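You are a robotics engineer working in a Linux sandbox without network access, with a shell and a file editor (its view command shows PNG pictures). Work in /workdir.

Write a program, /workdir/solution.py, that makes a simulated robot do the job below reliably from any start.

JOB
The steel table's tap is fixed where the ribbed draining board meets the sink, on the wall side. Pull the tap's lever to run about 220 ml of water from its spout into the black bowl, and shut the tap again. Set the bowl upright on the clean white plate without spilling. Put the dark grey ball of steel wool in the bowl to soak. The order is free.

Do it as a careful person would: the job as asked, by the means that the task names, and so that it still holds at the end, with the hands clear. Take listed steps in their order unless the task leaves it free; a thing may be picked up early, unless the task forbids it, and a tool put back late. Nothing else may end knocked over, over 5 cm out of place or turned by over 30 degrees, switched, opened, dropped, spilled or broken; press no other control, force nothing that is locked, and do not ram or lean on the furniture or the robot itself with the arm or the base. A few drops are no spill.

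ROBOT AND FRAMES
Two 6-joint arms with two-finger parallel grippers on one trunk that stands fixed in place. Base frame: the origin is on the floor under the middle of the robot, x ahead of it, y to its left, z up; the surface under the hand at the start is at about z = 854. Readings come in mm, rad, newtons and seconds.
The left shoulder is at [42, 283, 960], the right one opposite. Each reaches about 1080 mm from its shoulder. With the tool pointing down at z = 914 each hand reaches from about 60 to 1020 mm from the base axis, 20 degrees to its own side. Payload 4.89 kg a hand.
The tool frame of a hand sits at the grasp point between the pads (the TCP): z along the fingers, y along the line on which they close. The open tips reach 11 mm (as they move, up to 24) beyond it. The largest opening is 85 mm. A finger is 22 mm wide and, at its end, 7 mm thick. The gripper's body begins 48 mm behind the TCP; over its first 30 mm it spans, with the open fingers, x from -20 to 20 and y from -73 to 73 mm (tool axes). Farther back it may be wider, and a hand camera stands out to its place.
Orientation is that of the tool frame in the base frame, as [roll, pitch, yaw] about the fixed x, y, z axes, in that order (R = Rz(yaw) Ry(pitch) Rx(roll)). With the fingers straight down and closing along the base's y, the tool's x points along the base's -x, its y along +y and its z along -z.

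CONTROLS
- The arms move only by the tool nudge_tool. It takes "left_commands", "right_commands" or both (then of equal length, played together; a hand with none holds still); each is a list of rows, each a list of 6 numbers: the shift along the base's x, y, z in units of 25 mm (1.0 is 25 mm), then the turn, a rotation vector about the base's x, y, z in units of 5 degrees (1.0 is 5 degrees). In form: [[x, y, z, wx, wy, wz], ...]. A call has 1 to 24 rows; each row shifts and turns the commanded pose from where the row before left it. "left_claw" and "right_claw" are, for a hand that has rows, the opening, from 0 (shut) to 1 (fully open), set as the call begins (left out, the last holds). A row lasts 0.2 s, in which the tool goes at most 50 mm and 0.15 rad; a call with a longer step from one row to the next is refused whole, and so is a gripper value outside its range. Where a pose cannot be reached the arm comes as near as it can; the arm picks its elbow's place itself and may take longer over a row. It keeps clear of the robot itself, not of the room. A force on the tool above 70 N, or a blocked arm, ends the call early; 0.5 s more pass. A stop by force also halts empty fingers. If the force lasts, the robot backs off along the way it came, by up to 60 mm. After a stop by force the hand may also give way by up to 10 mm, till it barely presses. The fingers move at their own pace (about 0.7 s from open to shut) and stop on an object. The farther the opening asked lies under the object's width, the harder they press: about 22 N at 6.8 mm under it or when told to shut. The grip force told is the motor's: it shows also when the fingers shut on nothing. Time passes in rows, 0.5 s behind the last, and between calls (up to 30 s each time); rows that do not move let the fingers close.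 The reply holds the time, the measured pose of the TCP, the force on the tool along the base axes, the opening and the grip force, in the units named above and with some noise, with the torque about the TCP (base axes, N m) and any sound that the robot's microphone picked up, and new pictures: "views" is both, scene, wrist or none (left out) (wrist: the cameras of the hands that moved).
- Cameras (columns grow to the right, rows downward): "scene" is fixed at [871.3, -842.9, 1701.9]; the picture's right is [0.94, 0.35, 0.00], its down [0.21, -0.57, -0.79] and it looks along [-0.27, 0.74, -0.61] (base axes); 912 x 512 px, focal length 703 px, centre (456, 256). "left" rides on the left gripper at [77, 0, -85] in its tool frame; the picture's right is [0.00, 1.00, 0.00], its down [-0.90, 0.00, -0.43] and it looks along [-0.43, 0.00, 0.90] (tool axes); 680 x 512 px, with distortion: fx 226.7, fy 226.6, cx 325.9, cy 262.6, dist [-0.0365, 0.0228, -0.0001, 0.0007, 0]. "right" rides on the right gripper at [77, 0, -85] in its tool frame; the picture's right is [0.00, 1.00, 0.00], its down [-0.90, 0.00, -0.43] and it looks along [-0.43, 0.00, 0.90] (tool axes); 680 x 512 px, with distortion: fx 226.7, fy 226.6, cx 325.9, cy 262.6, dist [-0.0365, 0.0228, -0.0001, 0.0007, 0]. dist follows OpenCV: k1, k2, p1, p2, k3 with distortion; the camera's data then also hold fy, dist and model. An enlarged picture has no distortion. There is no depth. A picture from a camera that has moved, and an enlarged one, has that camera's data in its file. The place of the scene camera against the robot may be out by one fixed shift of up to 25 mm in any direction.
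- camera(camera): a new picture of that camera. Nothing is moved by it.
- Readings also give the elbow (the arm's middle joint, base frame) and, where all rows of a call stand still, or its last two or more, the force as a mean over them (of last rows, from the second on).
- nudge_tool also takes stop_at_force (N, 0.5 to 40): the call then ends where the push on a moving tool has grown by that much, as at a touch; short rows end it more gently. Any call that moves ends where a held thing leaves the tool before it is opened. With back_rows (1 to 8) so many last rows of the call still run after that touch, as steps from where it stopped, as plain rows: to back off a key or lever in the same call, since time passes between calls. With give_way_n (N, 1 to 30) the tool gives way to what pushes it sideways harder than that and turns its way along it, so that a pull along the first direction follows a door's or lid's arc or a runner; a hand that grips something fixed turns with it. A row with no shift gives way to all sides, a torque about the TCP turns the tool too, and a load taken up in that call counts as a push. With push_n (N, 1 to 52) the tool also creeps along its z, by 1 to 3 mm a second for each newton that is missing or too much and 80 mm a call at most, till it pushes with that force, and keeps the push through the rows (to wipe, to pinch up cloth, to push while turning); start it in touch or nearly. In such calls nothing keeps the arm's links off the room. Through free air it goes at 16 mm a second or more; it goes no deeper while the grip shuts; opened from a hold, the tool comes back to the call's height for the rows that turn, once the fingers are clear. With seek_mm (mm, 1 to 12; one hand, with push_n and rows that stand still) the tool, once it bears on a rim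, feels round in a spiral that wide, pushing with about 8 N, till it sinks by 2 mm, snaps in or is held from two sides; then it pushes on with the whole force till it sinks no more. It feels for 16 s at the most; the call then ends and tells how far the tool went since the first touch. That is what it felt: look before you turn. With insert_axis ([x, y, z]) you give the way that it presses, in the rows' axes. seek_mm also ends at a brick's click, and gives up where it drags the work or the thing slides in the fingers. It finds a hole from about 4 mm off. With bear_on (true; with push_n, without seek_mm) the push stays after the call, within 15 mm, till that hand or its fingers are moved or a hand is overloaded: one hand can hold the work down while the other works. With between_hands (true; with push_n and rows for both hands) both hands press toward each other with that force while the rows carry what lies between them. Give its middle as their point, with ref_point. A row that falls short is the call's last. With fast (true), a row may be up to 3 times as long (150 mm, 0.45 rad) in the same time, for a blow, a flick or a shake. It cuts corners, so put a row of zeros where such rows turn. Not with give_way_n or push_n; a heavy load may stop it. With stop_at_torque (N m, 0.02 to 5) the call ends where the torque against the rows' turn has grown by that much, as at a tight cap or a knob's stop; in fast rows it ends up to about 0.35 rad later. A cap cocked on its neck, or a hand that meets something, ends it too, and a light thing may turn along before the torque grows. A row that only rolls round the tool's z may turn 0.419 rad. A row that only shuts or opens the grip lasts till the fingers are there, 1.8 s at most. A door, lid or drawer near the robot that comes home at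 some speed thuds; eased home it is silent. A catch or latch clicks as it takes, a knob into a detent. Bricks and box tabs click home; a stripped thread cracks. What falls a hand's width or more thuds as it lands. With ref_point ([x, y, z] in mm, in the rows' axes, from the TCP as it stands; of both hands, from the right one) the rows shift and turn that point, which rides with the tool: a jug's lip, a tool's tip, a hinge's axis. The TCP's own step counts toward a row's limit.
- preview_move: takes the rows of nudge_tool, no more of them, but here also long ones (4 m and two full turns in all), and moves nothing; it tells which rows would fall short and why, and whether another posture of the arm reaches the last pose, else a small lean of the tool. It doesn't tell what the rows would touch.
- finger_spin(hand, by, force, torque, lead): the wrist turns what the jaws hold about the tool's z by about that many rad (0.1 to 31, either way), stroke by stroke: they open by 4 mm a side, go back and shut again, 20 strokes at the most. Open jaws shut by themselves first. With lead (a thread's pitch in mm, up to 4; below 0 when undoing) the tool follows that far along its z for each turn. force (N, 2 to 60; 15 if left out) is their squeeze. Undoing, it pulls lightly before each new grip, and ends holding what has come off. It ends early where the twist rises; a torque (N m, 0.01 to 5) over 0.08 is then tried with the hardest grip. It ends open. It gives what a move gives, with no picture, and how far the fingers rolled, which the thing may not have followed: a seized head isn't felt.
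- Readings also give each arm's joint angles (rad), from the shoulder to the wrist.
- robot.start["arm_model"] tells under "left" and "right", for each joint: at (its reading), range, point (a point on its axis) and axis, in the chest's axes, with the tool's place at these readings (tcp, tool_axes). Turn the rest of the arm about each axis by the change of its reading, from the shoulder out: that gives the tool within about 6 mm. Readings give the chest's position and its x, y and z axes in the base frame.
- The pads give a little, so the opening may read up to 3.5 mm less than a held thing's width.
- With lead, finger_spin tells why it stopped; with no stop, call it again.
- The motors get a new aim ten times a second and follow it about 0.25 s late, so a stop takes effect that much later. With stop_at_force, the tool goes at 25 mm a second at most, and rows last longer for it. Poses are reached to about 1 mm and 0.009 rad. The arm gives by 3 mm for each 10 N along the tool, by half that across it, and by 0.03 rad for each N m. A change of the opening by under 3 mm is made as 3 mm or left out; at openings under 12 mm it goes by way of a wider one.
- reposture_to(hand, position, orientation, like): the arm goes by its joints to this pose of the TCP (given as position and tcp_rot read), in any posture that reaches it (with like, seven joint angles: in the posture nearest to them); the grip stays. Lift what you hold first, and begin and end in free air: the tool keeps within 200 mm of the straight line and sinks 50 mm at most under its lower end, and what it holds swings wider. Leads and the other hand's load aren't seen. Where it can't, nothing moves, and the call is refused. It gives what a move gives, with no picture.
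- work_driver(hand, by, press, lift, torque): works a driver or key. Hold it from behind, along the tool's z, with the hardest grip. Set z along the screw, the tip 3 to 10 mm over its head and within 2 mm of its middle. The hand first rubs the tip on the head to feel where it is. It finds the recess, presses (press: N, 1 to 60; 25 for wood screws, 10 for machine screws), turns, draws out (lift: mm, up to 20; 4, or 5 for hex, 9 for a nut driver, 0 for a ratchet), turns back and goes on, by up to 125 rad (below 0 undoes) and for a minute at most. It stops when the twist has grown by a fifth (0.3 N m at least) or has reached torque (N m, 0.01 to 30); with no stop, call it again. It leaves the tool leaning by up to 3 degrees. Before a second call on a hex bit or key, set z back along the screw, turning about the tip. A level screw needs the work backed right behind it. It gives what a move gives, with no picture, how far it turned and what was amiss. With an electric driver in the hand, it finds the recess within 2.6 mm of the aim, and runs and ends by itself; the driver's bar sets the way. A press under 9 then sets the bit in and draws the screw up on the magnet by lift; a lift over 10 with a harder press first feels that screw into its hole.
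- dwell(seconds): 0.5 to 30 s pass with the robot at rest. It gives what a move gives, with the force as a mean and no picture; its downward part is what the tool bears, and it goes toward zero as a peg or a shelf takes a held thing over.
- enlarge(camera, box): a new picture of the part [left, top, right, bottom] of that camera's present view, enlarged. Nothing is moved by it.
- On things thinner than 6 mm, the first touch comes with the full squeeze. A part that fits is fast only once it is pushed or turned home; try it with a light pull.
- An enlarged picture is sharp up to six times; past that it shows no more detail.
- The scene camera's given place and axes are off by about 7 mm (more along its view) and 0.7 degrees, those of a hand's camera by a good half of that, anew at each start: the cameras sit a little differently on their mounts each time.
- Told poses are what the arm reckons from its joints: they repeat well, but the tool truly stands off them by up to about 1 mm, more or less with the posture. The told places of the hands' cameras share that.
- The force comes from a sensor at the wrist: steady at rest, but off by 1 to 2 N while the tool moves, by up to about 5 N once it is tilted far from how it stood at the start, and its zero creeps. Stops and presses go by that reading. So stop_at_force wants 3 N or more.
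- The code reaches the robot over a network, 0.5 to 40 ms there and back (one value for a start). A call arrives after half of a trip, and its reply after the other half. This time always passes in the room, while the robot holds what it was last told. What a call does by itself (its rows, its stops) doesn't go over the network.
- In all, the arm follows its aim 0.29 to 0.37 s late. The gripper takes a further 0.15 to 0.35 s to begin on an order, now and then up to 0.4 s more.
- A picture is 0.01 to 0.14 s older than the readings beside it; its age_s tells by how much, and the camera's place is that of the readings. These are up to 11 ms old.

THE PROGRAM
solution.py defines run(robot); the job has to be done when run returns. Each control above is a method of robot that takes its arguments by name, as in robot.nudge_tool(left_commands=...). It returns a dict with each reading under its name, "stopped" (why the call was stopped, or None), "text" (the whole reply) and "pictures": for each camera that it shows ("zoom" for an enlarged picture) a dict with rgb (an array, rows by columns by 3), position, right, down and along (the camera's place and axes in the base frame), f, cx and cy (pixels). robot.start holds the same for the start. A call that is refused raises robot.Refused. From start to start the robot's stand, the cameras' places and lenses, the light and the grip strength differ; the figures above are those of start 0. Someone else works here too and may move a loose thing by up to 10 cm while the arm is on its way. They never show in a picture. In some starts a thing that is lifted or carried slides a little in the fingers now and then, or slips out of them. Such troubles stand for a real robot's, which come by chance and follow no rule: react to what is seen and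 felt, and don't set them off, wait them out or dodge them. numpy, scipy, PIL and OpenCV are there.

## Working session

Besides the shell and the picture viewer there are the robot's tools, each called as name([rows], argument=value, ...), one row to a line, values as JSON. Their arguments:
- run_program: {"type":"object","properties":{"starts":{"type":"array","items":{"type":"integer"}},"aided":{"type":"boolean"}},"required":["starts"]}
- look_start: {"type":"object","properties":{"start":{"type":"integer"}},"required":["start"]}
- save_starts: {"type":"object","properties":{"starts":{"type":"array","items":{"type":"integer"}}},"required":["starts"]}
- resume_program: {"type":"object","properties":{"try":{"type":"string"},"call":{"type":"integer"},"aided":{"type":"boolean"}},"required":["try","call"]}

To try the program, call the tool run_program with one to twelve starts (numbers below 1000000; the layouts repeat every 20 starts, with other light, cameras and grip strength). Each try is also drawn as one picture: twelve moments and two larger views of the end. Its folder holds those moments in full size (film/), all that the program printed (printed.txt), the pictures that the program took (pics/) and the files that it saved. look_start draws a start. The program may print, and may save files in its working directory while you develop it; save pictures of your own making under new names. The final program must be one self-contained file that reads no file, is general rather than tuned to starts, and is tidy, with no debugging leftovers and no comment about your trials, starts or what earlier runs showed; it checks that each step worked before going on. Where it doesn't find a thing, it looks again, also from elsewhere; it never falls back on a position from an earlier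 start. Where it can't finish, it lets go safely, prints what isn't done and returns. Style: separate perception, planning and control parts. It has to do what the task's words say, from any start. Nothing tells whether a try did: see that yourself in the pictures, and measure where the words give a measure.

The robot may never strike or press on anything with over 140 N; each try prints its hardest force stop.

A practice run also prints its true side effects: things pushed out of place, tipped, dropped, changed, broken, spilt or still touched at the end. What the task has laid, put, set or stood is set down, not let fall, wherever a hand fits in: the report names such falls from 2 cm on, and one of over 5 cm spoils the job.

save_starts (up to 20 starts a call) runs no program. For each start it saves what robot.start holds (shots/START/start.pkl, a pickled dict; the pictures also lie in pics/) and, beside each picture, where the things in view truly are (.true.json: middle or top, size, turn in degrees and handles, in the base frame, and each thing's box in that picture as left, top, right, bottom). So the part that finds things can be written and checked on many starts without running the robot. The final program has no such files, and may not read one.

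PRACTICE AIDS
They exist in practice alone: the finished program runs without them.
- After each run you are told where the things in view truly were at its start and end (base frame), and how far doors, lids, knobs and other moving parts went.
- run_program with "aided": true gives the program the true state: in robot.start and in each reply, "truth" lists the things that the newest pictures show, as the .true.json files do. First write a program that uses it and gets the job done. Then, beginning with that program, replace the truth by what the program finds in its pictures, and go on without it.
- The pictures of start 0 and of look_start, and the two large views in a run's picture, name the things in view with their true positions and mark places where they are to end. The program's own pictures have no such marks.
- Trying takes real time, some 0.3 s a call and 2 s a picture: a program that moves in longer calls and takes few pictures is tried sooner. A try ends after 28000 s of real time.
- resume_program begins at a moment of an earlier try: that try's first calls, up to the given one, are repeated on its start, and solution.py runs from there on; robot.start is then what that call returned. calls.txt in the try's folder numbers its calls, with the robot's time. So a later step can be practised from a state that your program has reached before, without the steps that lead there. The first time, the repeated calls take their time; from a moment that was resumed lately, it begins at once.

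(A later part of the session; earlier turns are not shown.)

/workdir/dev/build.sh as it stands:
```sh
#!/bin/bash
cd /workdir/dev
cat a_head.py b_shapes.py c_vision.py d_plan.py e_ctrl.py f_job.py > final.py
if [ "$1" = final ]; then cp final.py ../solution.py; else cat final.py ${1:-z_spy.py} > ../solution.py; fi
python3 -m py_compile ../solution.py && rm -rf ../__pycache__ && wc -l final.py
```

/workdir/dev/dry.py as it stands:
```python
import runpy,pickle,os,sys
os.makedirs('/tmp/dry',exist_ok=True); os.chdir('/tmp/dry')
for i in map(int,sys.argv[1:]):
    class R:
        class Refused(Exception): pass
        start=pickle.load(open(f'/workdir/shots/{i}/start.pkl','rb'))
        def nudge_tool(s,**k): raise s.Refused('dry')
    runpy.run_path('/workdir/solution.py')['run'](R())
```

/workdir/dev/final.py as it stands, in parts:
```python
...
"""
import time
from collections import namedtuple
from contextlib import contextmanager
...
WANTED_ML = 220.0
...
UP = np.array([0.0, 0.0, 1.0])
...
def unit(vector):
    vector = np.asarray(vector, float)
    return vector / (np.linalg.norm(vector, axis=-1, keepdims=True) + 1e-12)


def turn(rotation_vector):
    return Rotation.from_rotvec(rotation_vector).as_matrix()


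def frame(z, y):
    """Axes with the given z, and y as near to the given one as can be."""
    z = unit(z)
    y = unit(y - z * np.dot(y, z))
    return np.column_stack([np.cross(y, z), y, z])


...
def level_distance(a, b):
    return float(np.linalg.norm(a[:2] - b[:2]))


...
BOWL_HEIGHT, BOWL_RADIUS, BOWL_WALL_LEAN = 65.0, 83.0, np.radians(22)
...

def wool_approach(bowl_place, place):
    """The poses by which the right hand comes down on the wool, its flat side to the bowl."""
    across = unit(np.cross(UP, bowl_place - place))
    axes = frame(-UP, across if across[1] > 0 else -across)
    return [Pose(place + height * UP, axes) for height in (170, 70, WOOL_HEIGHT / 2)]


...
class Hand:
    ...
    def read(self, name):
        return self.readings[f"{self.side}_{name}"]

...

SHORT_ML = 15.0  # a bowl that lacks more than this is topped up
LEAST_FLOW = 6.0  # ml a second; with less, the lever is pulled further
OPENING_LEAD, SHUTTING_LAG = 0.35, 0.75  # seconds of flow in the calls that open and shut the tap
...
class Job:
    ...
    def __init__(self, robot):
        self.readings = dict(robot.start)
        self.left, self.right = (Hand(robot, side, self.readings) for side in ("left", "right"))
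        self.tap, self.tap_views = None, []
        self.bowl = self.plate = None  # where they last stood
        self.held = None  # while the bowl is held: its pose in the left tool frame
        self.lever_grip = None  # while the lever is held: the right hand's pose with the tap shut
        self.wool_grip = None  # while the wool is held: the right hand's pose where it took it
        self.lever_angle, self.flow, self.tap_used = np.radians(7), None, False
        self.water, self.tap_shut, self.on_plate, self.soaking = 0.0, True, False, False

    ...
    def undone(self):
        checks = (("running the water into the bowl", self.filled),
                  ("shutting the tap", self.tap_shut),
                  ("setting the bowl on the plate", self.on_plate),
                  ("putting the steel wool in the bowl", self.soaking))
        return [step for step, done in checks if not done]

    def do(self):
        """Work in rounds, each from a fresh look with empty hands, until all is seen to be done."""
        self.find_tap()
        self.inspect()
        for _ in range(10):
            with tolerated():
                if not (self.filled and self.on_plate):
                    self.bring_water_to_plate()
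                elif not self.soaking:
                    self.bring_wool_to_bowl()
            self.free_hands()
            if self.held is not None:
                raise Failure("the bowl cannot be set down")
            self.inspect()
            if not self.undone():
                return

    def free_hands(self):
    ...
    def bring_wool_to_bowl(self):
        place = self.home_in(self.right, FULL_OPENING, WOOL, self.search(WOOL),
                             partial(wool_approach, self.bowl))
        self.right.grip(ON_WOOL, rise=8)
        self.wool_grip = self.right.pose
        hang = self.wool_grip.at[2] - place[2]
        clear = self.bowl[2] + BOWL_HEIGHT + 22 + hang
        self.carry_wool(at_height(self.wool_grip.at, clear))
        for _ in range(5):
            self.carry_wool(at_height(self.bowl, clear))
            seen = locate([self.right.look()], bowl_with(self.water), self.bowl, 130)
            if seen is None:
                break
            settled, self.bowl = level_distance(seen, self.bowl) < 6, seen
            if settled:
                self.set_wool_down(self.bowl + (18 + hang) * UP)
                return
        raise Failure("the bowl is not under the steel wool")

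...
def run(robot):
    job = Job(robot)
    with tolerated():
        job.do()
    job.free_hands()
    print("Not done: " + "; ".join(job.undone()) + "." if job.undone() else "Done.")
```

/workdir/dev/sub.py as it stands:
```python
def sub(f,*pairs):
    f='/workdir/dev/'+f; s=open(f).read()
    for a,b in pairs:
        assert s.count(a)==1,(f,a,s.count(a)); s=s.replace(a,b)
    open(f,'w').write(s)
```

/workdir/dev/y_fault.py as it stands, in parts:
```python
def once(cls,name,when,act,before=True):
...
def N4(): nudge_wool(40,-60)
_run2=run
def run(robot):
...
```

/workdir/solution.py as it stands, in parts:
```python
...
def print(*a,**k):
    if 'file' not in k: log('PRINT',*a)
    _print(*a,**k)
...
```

```bash
cd /workdir/dev && python3 - <<'E'
from sub import sub
import re
sub('d_plan.py',
('''def wool_approach(bowl_place, place):
    """The poses by which the right hand comes down on the wool, its flat side to the bowl."""
    across = unit(np.cross(UP, bowl_place - place))
    axes = frame(-UP, across if across[1] > 0 else -across)
''','''def wool_approach(bowl_place, attempt, place):
    """The poses by which the right hand comes down on the wool, its flat side to the bowl.

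    Where the bowl leaves room for it, each further attempt has the hand turned another way.
    """
    across = unit(np.cross(UP, bowl_place - place))
    axes = frame(-UP, across if across[1] > 0 else -across)
    if level_distance(bowl_place, place) > BOWL_RADIUS + 90:
        axes = turn(np.radians((0, -90, -45, 45)[attempt % 4]) * UP) @ axes
'''))
sub('f_job.py',
('''                             partial(wool_approach, self.bowl))''','''                             partial(wool_approach, self.bowl, next(self.wool_attempts)))'''),
('''        self.lever_angle, self.flow, self.tap_used''','''        self.wool_attempts = itertools.count()
        self.lever_angle, self.flow, self.tap_used'''))
sub('a_head.py',('import time\n','import itertools\nimport time\n'))
s=open('y_fault.py').read()
s=s.replace("_run2=run","""def later(k):
    def act(s,f):
        for _ in range(k): next(s.wool_attempts)
        return 'go'
    once(Job,'bring_wool_to_bowl',lambda s,n:n==1,act)
def P2(): later(2)
def P3(): later(3)
_run2=run""")
s=re.sub(r"PLAN=\{.*\}","PLAN={0:'N1',1:'N2',2:'N3',3:'N4',9:'P2',10:'P3',8:'B'}",s)
open('y_fault.py','w').write(s)
E
cat z_spy.py y_starts.py y_fault.py > y_all.py; ./build.sh y_all.py; python3 dry.py 0 9; awk 'length>100' final.py
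```

```text
1042 final.py
scenario N1
Mishap: a move of the left hand was refused: dry.
Not done: running the water into the bowl; setting the bowl on the plate; putting the steel wool in the bowl.
scenario P2
Mishap: a move of the left hand was refused: dry.
Not done: running the water into the bowl; setting the bowl on the plate; putting the steel wool in the bowl.
```

run_program(starts=[0,1,2,3,9,10], aided=true)

```text
start 0: the program ran to its end; ended at 251 s after 187 calls; force stops 0; side effects: none; picture: runs/022_start0/film.png
truly, at the start (base frame, mm): plastic bowl middle [560.0, 50.0, 887.0], turned -90.0 degrees; side plate middle [690.0, -90.0, 864.0], turned -90.0 degrees; steel scourer middle [470.0, -140.0, 871.0], turned -90.0 degrees; spray spout middle [721.0, 219.0, 1171.0], turned to -0.0 degrees (shut 0.0, open 75.0); spray button middle [634.0, 287.0, 1018.0], slid to -0.0 (shut 0.0, open 3.0); paint flake middle [479.0, -62.0, 856.0], turned -69.0 degrees; paint flake middle [542.0, -66.0, 861.0], turned -16.0 degrees; plastic scraper middle [564.0, -271.0, 864.0], turned -74.0 degrees; tap lever middle [755.0, 136.0, 949.0], turned to -0.0 degrees (shut 0.0, open 24.0); paint flake middle [481.0, 32.0, 853.0], turned -94.0 degrees; small ladle middle [613.0, -305.0, 883.0], turned -72.0 degrees
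truly, at the end (base frame, mm): plastic bowl middle [688.0, -92.0, 893.0], turned -87.0 degrees; side plate middle [690.0, -90.0, 864.0], turned -90.0 degrees; steel scourer middle [686.0, -87.0, 901.0], turned -93.0 degrees; small ladle middle [613.0, -305.0, 883.0], turned -72.0 degrees; plastic scraper middle [564.0, -271.0, 864.0], turned -74.0 degrees; spray button middle [634.0, 287.0, 1018.0], slid to -0.0 (shut 0.0, open 3.0); large ladle middle [674.0, -327.0, 891.0], turned -72.0 degrees; spray head middle [880.0, -285.0, 1013.0], turned -90.0 degrees; spray trigger middle [880.0, -305.0, 1121.0], turned to -0.0 degrees (shut 0.0, open 20.0); spray bottle middle [880.0, -274.0, 983.0], turned -90.0 degrees; spray spout middle [721.0, 219.0, 1171.0], turned to -0.0 degrees (shut 0.0, open 75.0); paint flake middle [542.0, -66.0, 861.0], turned -16.0 degrees; paint flake middle [479.0, -62.0, 856.0], turned -69.0 degrees; paint flake middle [481.0, 32.0, 853.0], turned -94.0 degrees; tap lever middle [755.0, 136.0, 949.0], turned to -0.0 degrees (shut 0.0, open 24.0)
truly, parts that move: spray spout turns from 0 (shut) to 75 (open) degrees: -0 at the start, -0 to -0 on the way, -0 at the end; spray button slides from 0 (shut) to 3 (open) mm: -0 at the start, -0 to -0 on the way, -0 at the end; tap lever turns from 0 (shut) to 24 (open) degrees: -0 at the start, -0 to 7 on the way, -0 at the end; spray trigger turns from 0 (shut) to 20 (open) degrees: -0 at the start, -0 to -0 on the way, -0 at the end
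scenario N1
water 229 flow 17.7
Mishap: the steel wool is not in the fingers.
Done.

start 1: the program ran to its end; ended at 254 s after 187 calls; force stops 0; side effects: none; picture: runs/022_start1/film.png
truly, at the start (base frame, mm): plastic bowl middle [710.0, -100.0, 887.0], turned -90.0 degrees; side plate middle [840.0, -240.0, 864.0], turned -90.0 degrees; steel scourer middle [620.0, -290.0, 871.0], turned -90.0 degrees; spray button middle [784.0, 137.0, 1018.0], slid to -0.0 (shut 0.0, open 3.0); spray spout middle [871.0, 69.0, 1171.0], turned to -0.0 degrees (shut 0.0, open 75.0); paint flake middle [629.0, -212.0, 856.0], turned -69.0 degrees; plastic scraper middle [714.0, -421.0, 864.0], turned -74.0 degrees
truly, at the end (base frame, mm): plastic bowl middle [838.0, -240.0, 893.0], turned -87.0 degrees; side plate middle [840.0, -240.0, 864.0], turned -90.0 degrees; steel scourer middle [839.0, -239.0, 901.0], turned -93.0 degrees; small ladle middle [763.0, -455.0, 883.0], turned -72.0 degrees; plastic scraper middle [714.0, -421.0, 864.0], turned -74.0 degrees; spray button middle [784.0, 137.0, 1018.0], slid to -0.0 (shut 0.0, open 3.0); large ladle middle [824.0, -477.0, 891.0], turned -72.0 degrees; spray head middle [1030.0, -435.0, 1013.0], turned -90.0 degrees; spray bottle middle [1030.0, -424.0, 983.0], turned -90.0 degrees; spray spout middle [871.0, 69.0, 1171.0], turned to -0.0 degrees (shut 0.0, open 75.0); paint flake middle [692.0, -216.0, 861.0], turned -16.0 degrees; paint flake middle [629.0, -212.0, 856.0], turned -69.0 degrees; paint flake middle [631.0, -118.0, 853.0], turned -94.0 degrees; tap lever middle [905.0, -14.0, 949.0], turned to -0.0 degrees (shut 0.0, open 24.0)
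truly, parts that move: spray button slides from 0 (shut) to 3 (open) mm: -0 at the start, -0 to -0 on the way, -0 at the end; spray spout turns from 0 (shut) to 75 (open) degrees: -0 at the start, -0 to -0 on the way, -0 at the end; tap lever turns from 0 (shut) to 24 (open) degrees: -0 at the start, -0 to 7.3 on the way, -0 at the end; spray trigger turns from 0 (shut) to 20 (open) degrees: -0 at the start, -0 to -0 on the way, -0 at the end
scenario N2
water 229 flow 17.8
Mishap: the steel wool is not in the fingers.
Done.

start 2: the program ran to its end; ended at 250 s after 188 calls; force stops 0; side effects: none; picture: runs/022_start2/film.png
truly, at the start (base frame, mm): plastic bowl middle [560.0, -150.0, 887.0], turned -90.0 degrees; side plate middle [690.0, -290.0, 864.0], turned -90.0 degrees; steel scourer middle [470.0, -340.0, 871.0], turned -90.0 degrees; spray head middle [880.0, -485.0, 1013.0], turned -90.0 degrees; spray button middle [634.0, 87.0, 1018.0], slid to -0.0 (shut 0.0, open 3.0); small ladle middle [613.0, -505.0, 883.0], turned -72.0 degrees; plastic scraper middle [564.0, -472.0, 864.0], turned -74.0 degrees; spray spout middle [721.0, 19.0, 1171.0], turned to -0.0 degrees (shut 0.0, open 75.0); large ladle middle [674.0, -527.0, 891.0], turned -72.0 degrees; spray bottle middle [880.0, -474.0, 983.0], turned -90.0 degrees; paint flake middle [542.0, -266.0, 861.0], turned -16.0 degrees; paint flake middle [481.0, -168.0, 853.0], turned -94.0 degrees; paint flake middle [479.0, -262.0, 856.0], turned -69.0 degrees
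truly, at the end (base frame, mm): plastic bowl middle [689.0, -291.0, 893.0], turned -87.0 degrees; side plate middle [690.0, -290.0, 864.0], turned -90.0 degrees; steel scourer middle [689.0, -291.0, 901.0], turned -93.0 degrees; small ladle middle [613.0, -505.0, 883.0], turned -72.0 degrees; plastic scraper middle [564.0, -472.0, 864.0], turned -74.0 degrees; spray button middle [634.0, 87.0, 1018.0], slid to -0.0 (shut 0.0, open 3.0); large ladle middle [674.0, -527.0, 891.0], turned -72.0 degrees; spray head middle [880.0, -485.0, 1013.0], turned -90.0 degrees; spray bottle middle [880.0, -474.0, 983.0], turned -90.0 degrees; spray spout middle [721.0, 19.0, 1171.0], turned to -0.0 degrees (shut 0.0, open 75.0); paint flake middle [542.0, -267.0, 860.0], turned -13.0 degrees; paint flake middle [479.0, -262.0, 856.0], turned -69.0 degrees; paint flake middle [481.0, -168.0, 853.0], turned -94.0 degrees; tap lever middle [755.0, -64.0, 949.0], turned to 0.0 degrees (shut 0.0, open 24.0)
truly, parts that move: spray button slides from 0 (shut) to 3 (open) mm: -0 at the start, -0 to -0 on the way, -0 at the end; spray spout turns from 0 (shut) to 75 (open) degrees: -0 at the start, -0 to -0 on the way, -0 at the end; tap lever turns from 0 (shut) to 24 (open) degrees: -0 at the start, -0 to 6.6 on the way, 0 at the end; spray trigger turns from 0 (shut) to 20 (open) degrees: -0 at the start, -0 to -0 on the way, -0 at the end
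scenario N3
water 226 flow 16.3
Mishap: the steel wool is not in the fingers.
Done.

start 3: the program ran to its end; ended at 259 s after 193 calls; force stops 0; side effects: none; picture: runs/022_start3/film.png
truly, at the start (base frame, mm): plastic bowl middle [610.0, -150.0, 887.0], turned -90.0 degrees; side plate middle [740.0, -290.0, 864.0], turned -90.0 degrees; steel scourer middle [520.0, -340.0, 871.0], turned -90.0 degrees; spray button middle [684.0, 87.0, 1018.0], slid to -0.0 (shut 0.0, open 3.0); spray spout middle [771.0, 19.0, 1171.0], turned to -0.0 degrees (shut 0.0, open 75.0); paint flake middle [529.0, -262.0, 856.0], turned -69.0 degrees; paint flake middle [592.0, -266.0, 861.0], turned -16.0 degrees; paint flake middle [425.0, 45.0, 851.0], turned -30.0 degrees; plastic scraper middle [614.0, -472.0, 864.0], turned -74.0 degrees; paint flake middle [531.0, -168.0, 853.0], turned -94.0 degrees; tap lever middle [805.0, -64.0, 949.0], turned to -0.0 degrees (shut 0.0, open 24.0); small ladle middle [663.0, -505.0, 883.0], turned -72.0 degrees; large ladle middle [724.0, -527.0, 891.0], turned -72.0 degrees; spray head middle [930.0, -485.0, 1013.0], turned -90.0 degrees
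truly, at the end (base frame, mm): plastic bowl middle [736.0, -290.0, 893.0], turned -87.0 degrees; side plate middle [740.0, -290.0, 864.0], turned -90.0 degrees; steel scourer middle [732.0, -286.0, 901.0], turned -93.0 degrees; small ladle middle [663.0, -505.0, 883.0], turned -72.0 degrees; plastic scraper middle [614.0, -472.0, 864.0], turned -74.0 degrees; spray button middle [684.0, 87.0, 1018.0], slid to -0.0 (shut 0.0, open 3.0); large ladle middle [724.0, -527.0, 891.0], turned -72.0 degrees; spray head middle [930.0, -485.0, 1013.0], turned -90.0 degrees; spray bottle middle [930.0, -474.0, 983.0], turned -90.0 degrees; spray spout middle [771.0, 19.0, 1171.0], turned to -0.0 degrees (shut 0.0, open 75.0); paint flake middle [592.0, -266.0, 861.0], turned -16.0 degrees; paint flake middle [529.0, -262.0, 856.0], turned -69.0 degrees; paint flake middle [531.0, -168.0, 853.0], turned -94.0 degrees; tap lever middle [805.0, -64.0, 949.0], turned to -0.0 degrees (shut 0.0, open 24.0)
truly, parts that move: spray button slides from 0 (shut) to 3 (open) mm: -0 at the start, -0 to -0 on the way, -0 at the end; spray spout turns from 0 (shut) to 75 (open) degrees: -0 at the start, -0 to -0 on the way, -0 at the end; tap lever turns from 0 (shut) to 24 (open) degrees: -0 at the start, -0 to 6.4 on the way, -0 at the end; spray trigger turns from 0 (shut) to 20 (open) degrees: -0 at the start, -0 to -0 on the way, -0 at the end
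scenario N4
water 223 flow 15.7
Mishap: the steel wool is not in the fingers.
Done.

start 9: the program ran to its end; ended at 211 s after 165 calls; force stops 0; side effects: none; picture: runs/022_start9/film.png
truly, at the start (base frame, mm): plastic bowl middle [710.0, -100.0, 887.0], turned -90.0 degrees; side plate middle [840.0, -240.0, 864.0], turned -90.0 degrees; steel scourer middle [620.0, -290.0, 871.0], turned -90.0 degrees; plastic scraper middle [714.0, -421.0, 864.0], turned -74.0 degrees; small ladle middle [763.0, -455.0, 883.0], turned -72.0 degrees; paint flake middle [525.0, 95.0, 851.0], turned -30.0 degrees; paint flake middle [629.0, -212.0, 856.0], turned -69.0 degrees; paint flake middle [692.0, -216.0, 861.0], turned -16.0 degrees; spray button middle [784.0, 137.0, 1018.0], slid to -0.0 (shut 0.0, open 3.0); large ladle middle [824.0, -477.0, 891.0], turned -72.0 degrees; spray spout middle [871.0, 69.0, 1171.0], turned to -0.0 degrees (shut 0.0, open 75.0); paint flake middle [631.0, -118.0, 853.0], turned -94.0 degrees; spray head middle [1030.0, -435.0, 1013.0], turned -90.0 degrees; spray trigger middle [1030.0, -455.0, 1121.0], turned to -0.0 degrees (shut 0.0, open 20.0)
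truly, at the end (base frame, mm): plastic bowl middle [840.0, -242.0, 893.0], turned -88.0 degrees; side plate middle [840.0, -240.0, 864.0], turned -90.0 degrees; steel scourer middle [838.0, -242.0, 900.0], turned -90.0 degrees; small ladle middle [763.0, -455.0, 883.0], turned -72.0 degrees; plastic scraper middle [714.0, -421.0, 864.0], turned -74.0 degrees; spray button middle [784.0, 137.0, 1018.0], slid to -0.0 (shut 0.0, open 3.0); large ladle middle [824.0, -477.0, 891.0], turned -72.0 degrees; spray head middle [1030.0, -435.0, 1013.0], turned -90.0 degrees; spray trigger middle [1030.0, -455.0, 1121.0], turned to -0.0 degrees (shut 0.0, open 20.0); spray bottle middle [1030.0, -424.0, 983.0], turned -90.0 degrees; spray spout middle [871.0, 69.0, 1171.0], turned to -0.0 degrees (shut 0.0, open 75.0); paint flake middle [692.0, -216.0, 861.0], turned -16.0 degrees; paint flake middle [629.0, -212.0, 856.0], turned -69.0 degrees; paint flake middle [631.0, -118.0, 853.0], turned -94.0 degrees; tap lever middle [905.0, -14.0, 949.0], turned to -0.0 degrees (shut 0.0, open 24.0)
truly, parts that move: spray button slides from 0 (shut) to 3 (open) mm: -0 at the start, -0 to -0 on the way, -0 at the end; spray spout turns from 0 (shut) to 75 (open) degrees: -0 at the start, -0 to -0 on the way, -0 at the end; spray trigger turns from 0 (shut) to 20 (open) degrees: -0 at the start, -0 to -0 on the way, -0 at the end; tap lever turns from 0 (shut) to 24 (open) degrees: -0 at the start, -0 to 6.2 on the way, -0 at the end
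scenario P2
water 223 flow 16.2
Done.

start 10: the program ran to its end; ended at 208 s after 169 calls; force stops 0; side effects: none; picture: runs/022_start10/film.png
truly, at the start (base frame, mm): plastic bowl middle [560.0, -150.0, 887.0], turned -90.0 degrees; side plate middle [690.0, -290.0, 864.0], turned -90.0 degrees; steel scourer middle [470.0, -340.0, 871.0], turned -90.0 degrees; spray button middle [634.0, 87.0, 1018.0], slid to -0.0 (shut 0.0, open 3.0); spray spout middle [721.0, 19.0, 1171.0], turned to -0.0 degrees (shut 0.0, open 75.0); plastic scraper middle [564.0, -471.0, 864.0], turned -74.0 degrees; small ladle middle [613.0, -505.0, 883.0], turned -72.0 degrees; spray head middle [880.0, -485.0, 1013.0], turned -90.0 degrees; tap lever middle [755.0, -64.0, 949.0], turned to -0.0 degrees (shut 0.0, open 24.0); spray trigger middle [880.0, -505.0, 1121.0], turned to -0.0 degrees (shut 0.0, open 20.0); paint flake middle [375.0, 45.0, 851.0], turned -30.0 degrees; large ladle middle [674.0, -527.0, 891.0], turned -72.0 degrees; paint flake middle [542.0, -266.0, 861.0], turned -16.0 degrees; paint flake middle [479.0, -262.0, 856.0], turned -69.0 degrees; spray bottle middle [880.0, -474.0, 983.0], turned -90.0 degrees; paint flake middle [481.0, -168.0, 853.0], turned -94.0 degrees
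truly, at the end (base frame, mm): plastic bowl middle [688.0, -290.0, 893.0], turned -88.0 degrees; side plate middle [690.0, -290.0, 864.0], turned -90.0 degrees; steel scourer middle [686.0, -293.0, 901.0], turned -90.0 degrees; small ladle middle [613.0, -505.0, 883.0], turned -72.0 degrees; plastic scraper middle [564.0, -471.0, 864.0], turned -74.0 degrees; spray button middle [634.0, 87.0, 1018.0], slid to -0.0 (shut 0.0, open 3.0); large ladle middle [674.0, -527.0, 891.0], turned -72.0 degrees; spray head middle [880.0, -485.0, 1013.0], turned -90.0 degrees; spray trigger middle [880.0, -505.0, 1121.0], turned to -0.0 degrees (shut 0.0, open 20.0); spray bottle middle [880.0, -474.0, 983.0], turned -90.0 degrees; spray spout middle [721.0, 19.0, 1171.0], turned to -0.0 degrees (shut 0.0, open 75.0); paint flake middle [542.0, -266.0, 861.0], turned -16.0 degrees; paint flake middle [479.0, -262.0, 856.0], turned -69.0 degrees; paint flake middle [481.0, -168.0, 853.0], turned -94.0 degrees; tap lever middle [755.0, -64.0, 949.0], turned to -0.0 degrees (shut 0.0, open 24.0)
truly, parts that move: spray button slides from 0 (shut) to 3 (open) mm: -0 at the start, -0 to -0 on the way, -0 at the end; spray spout turns from 0 (shut) to 75 (open) degrees: -0 at the start, -0 to -0 on the way, -0 at the end; tap lever turns from 0 (shut) to 24 (open) degrees: -0 at the start, -0 to 6.9 on the way, -0 at the end; spray trigger turns from 0 (shut) to 20 (open) degrees: -0 at the start, -0 to -0 on the way, -0 at the end
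scenario P3
water 220 flow 17.6
Done.
```

```bash
cd /workdir/dev && python3 - <<'E'
from sub import sub
sub('f_job.py',
('''SHORT_ML = 15.0  # a bowl that lacks more than this is topped up
''','''SHORT_ML, SPARE_ML = 15.0, 30.0  # how far the amount may lie under and over the one wanted
'''),
('''        checks = (("running the water into the bowl", self.filled),
''','''        right_amount = self.filled and self.water < WANTED_ML + SPARE_ML
        checks = ((f"running about {WANTED_ML:.0f} ml into the bowl", right_amount),
'''),
('''            if not self.undone():
                return
''','''            if self.filled and self.tap_shut and self.on_plate and self.soaking:
                return
'''),
('''    print("Not done: "''','''    print(f"The bowl holds about {job.water:.0f} ml.")
    print("Not done: "'''))
E
./build.sh final; python3 dry.py 0; awk 'length>100' final.py; python3 - <<'E'
import ast,re,collections
s=open('/workdir/solution.py').read(); t=ast.parse(s)
names=set()
for n in ast.walk(t):
    if isinstance(n,(ast.FunctionDef,ast.ClassDef)): names.add(n.name)
    elif isinstance(n,ast.Name) and isinstance(n.ctx,ast.Store): names.add(n.id)
    elif isinstance(n,ast.Attribute) and isinstance(n.ctx,ast.Store): names.add(n.attr)
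    elif isinstance(n,ast.alias): names.add(n.asname or n.name)
    elif isinstance(n,ast.arg): names.add(n.arg)
c=collections.Counter(re.findall(r'\w+',s))
print('used once:',[n for n in names if c[n]<2]); print(re.findall(r'open\(|truth|pickle|trial run|start \d',s))
E
sed -n '/^SHORT_ML/,/def free_hands/p;/def fill_bowl/,/def take_lever/p;/def run_water/,/def shut_tap/p;/^def run/,$p' final.py
```

```text
1044 final.py
Mishap: a move of the left hand was refused: dry.
The bowl holds about 0 ml.
Not done: running about 220 ml into the bowl; setting the bowl on the plate; putting the steel wool in the bowl.
used once: ['__matmul__']
[]
SHORT_ML, SPARE_ML = 15.0, 30.0  # how far the amount may lie under and over the one wanted
LEAST_FLOW = 6.0  # ml a second; with less, the lever is pulled further
OPENING_LEAD, SHUTTING_LAG = 0.35, 0.75  # seconds of flow in the calls that open and shut the tap
GAUGE_SECONDS = 1.2  # the time that one reading of the amount takes
LEAST_GRIP_DEPTH = 17.0  # with less of its wall between the pads, the bowl is gripped anew
CARRY_SPEED, CARRY_LEG = 110.0, 90.0
AROUND_RIM, AROUND_LEVER, ON_WOOL, OFF_WOOL = 42.0, 34.0, 46.0, 76.0  # openings of the fingers


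class Job:
    """The steps of the job, and what is known of the things in it."""

    def __init__(self, robot):
        self.readings = dict(robot.start)
        self.left, self.right = (Hand(robot, side, self.readings) for side in ("left", "right"))
        self.tap, self.tap_views = None, []
        self.bowl = self.plate = None  # where they last stood
        self.held = None  # while the bowl is held: its pose in the left tool frame
        self.lever_grip = None  # while the lever is held: the right hand's pose with the tap shut
        self.wool_grip = None  # while the wool is held: the right hand's pose where it took it
        self.wool_attempts = itertools.count()
        self.lever_angle, self.flow, self.tap_used = np.radians(7), None, False
        self.water, self.tap_shut, self.on_plate, self.soaking = 0.0, True, False, False

    @property
    def filled(self):
        return self.water > WANTED_ML - SHORT_ML

    def undone(self):
        right_amount = self.filled and self.water < WANTED_ML + SPARE_ML
        checks = ((f"running about {WANTED_ML:.0f} ml into the bowl", right_amount),
                  ("shutting the tap", self.tap_shut),
                  ("setting the bowl on the plate", self.on_plate),
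                  ("putting the steel wool in the bowl", self.soaking))
        return [step for step, done in checks if not done]

    def do(self):
        """Work in rounds, each from a fresh look with empty hands, until all is seen to be done."""
        self.find_tap()
        self.inspect()
        for _ in range(10):
            with tolerated():
                if not (self.filled and self.on_plate):
                    self.bring_water_to_plate()
                elif not self.soaking:
                    self.bring_wool_to_bowl()
            self.free_hands()
            if self.held is not None:
                raise Failure("the bowl cannot be set down")
            self.inspect()
            if self.filled and self.tap_shut and self.on_plate and self.soaking:
                return

    def free_hands(self):
    def fill_bowl(self):
        self.take_lever()
        for _ in range(5):
            if not self.filled:
                self.run_water()
        self.leave_tap()
        self.tap_shut = not self.bowl_gains()
        if not (self.filled and self.tap_shut):
            raise Failure("the tap does not follow its lever")

    def take_lever(self):
    def run_water(self):
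        """Open the tap until the missing water has run, shut it, and measure what is there."""
        tare = self.left.load() - NEWTON_PER_ML * self.water
        self.tap_used, self.tap_shut = True, False
        self.turn_lever(self.lever_angle)
        self.wait_for_water(tare)
        self.shut_tap()
        self.water = self.gauge(tare)
        self.check_bowl_hold()
        if self.flow < LEAST_FLOW:
            self.lever_angle, self.flow = self.lever_angle + np.radians(3), None

    def gauge(self, tare):
        """The ml in the held bowl by its level, or by its weight if no level near that shows.

        The level is the finer measure, as the force sensor's zero shifts when the arm gives.
        """
        weighed = (self.left.load() - tare) / NEWTON_PER_ML
        seen = water_seen(self.left.look(), self.held_bowl)
        return seen if seen is not None and abs(seen - weighed) < 60 else weighed

    def wait_for_water(self, tare):
        """Follow the filling until it is time to shut the tap or the flow proves too weak."""
        times, amounts = [self.readings["time"] - OPENING_LEAD], [self.water]
        while self.flow is None or self.flow >= LEAST_FLOW:
            if self.flow is not None:
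                self.water = amount_at(self.readings["time"], times, amounts, self.flow)
                wait = (WANTED_ML - self.water) / self.flow - SHUTTING_LAG
                if wait < GAUGE_SECONDS:
                    time.sleep(max(wait, 0.0))
                    return
            amounts.append(self.gauge(tare))
            times.append(self.readings["time"])
            if len(times) >= 5:
                self.flow = flow_shown(times, amounts)

    def bowl_gains(self):
        return np.median(np.diff([self.left.load() for _ in range(5)])) > 0.04

    def shut_tap(self):
def run(robot):
    job = Job(robot)
    with tolerated():
        job.do()
    job.free_hands()
    print(f"The bowl holds about {job.water:.0f} ml.")
    print("Not done: " + "; ".join(job.undone()) + "." if job.undone() else "Done.")
```

```bash
cd /workdir; wc -l solution.py; head -60 solution.py; ls runs | tail -5
```

```text
1044 solution.py
"""Run 220 ml from the tap into the black bowl, set it on the plate and put the steel wool in.

The left hand carries the bowl by its rim and gauges the water while the right works the lever.
Lengths are in mm, angles in rad, forces in N; places are in the base frame unless stated.
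"""
import itertools
import time
from collections import namedtuple
from contextlib import contextmanager
from functools import lru_cache, partial

import cv2
import numpy as np
from scipy.spatial.transform import Rotation
from scipy.stats import theilslopes

WANTED_ML = 220.0
NEWTON_PER_ML = 0.00981
BOARD_Z = 854.0
UP = np.array([0.0, 0.0, 1.0])


class Failure(Exception):
    """A step could not be done."""


@contextmanager
def tolerated():
    """Report a step's failure and go on."""
    try:
        yield
    except Failure as mishap:
        print(f"Mishap: {mishap}.")


# ----------------------------------------------------------------------------------------------
# Geometry
# ----------------------------------------------------------------------------------------------

class Pose(namedtuple("Pose", "at axes")):
    """A frame: its origin and its axes as columns. `a @ b` is b, given in a, seen from outside."""

    def __matmul__(self, other):
        return Pose(self.place(other.at), self.axes @ other.axes)

    def place(self, point):
        return self.at + np.asarray(point, float) @ self.axes.T

    def inverse(self):
        return Pose(-self.at @ self.axes, self.axes.T)

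    def shifted(self, shift):
        return Pose(self.at + shift, self.axes)


def unit(vector):
    vector = np.asarray(vector, float)
    return vector / (np.linalg.norm(vector, axis=-1, keepdims=True) + 1e-12)


022_start1
022_start10
022_start2
022_start3
022_start9
```

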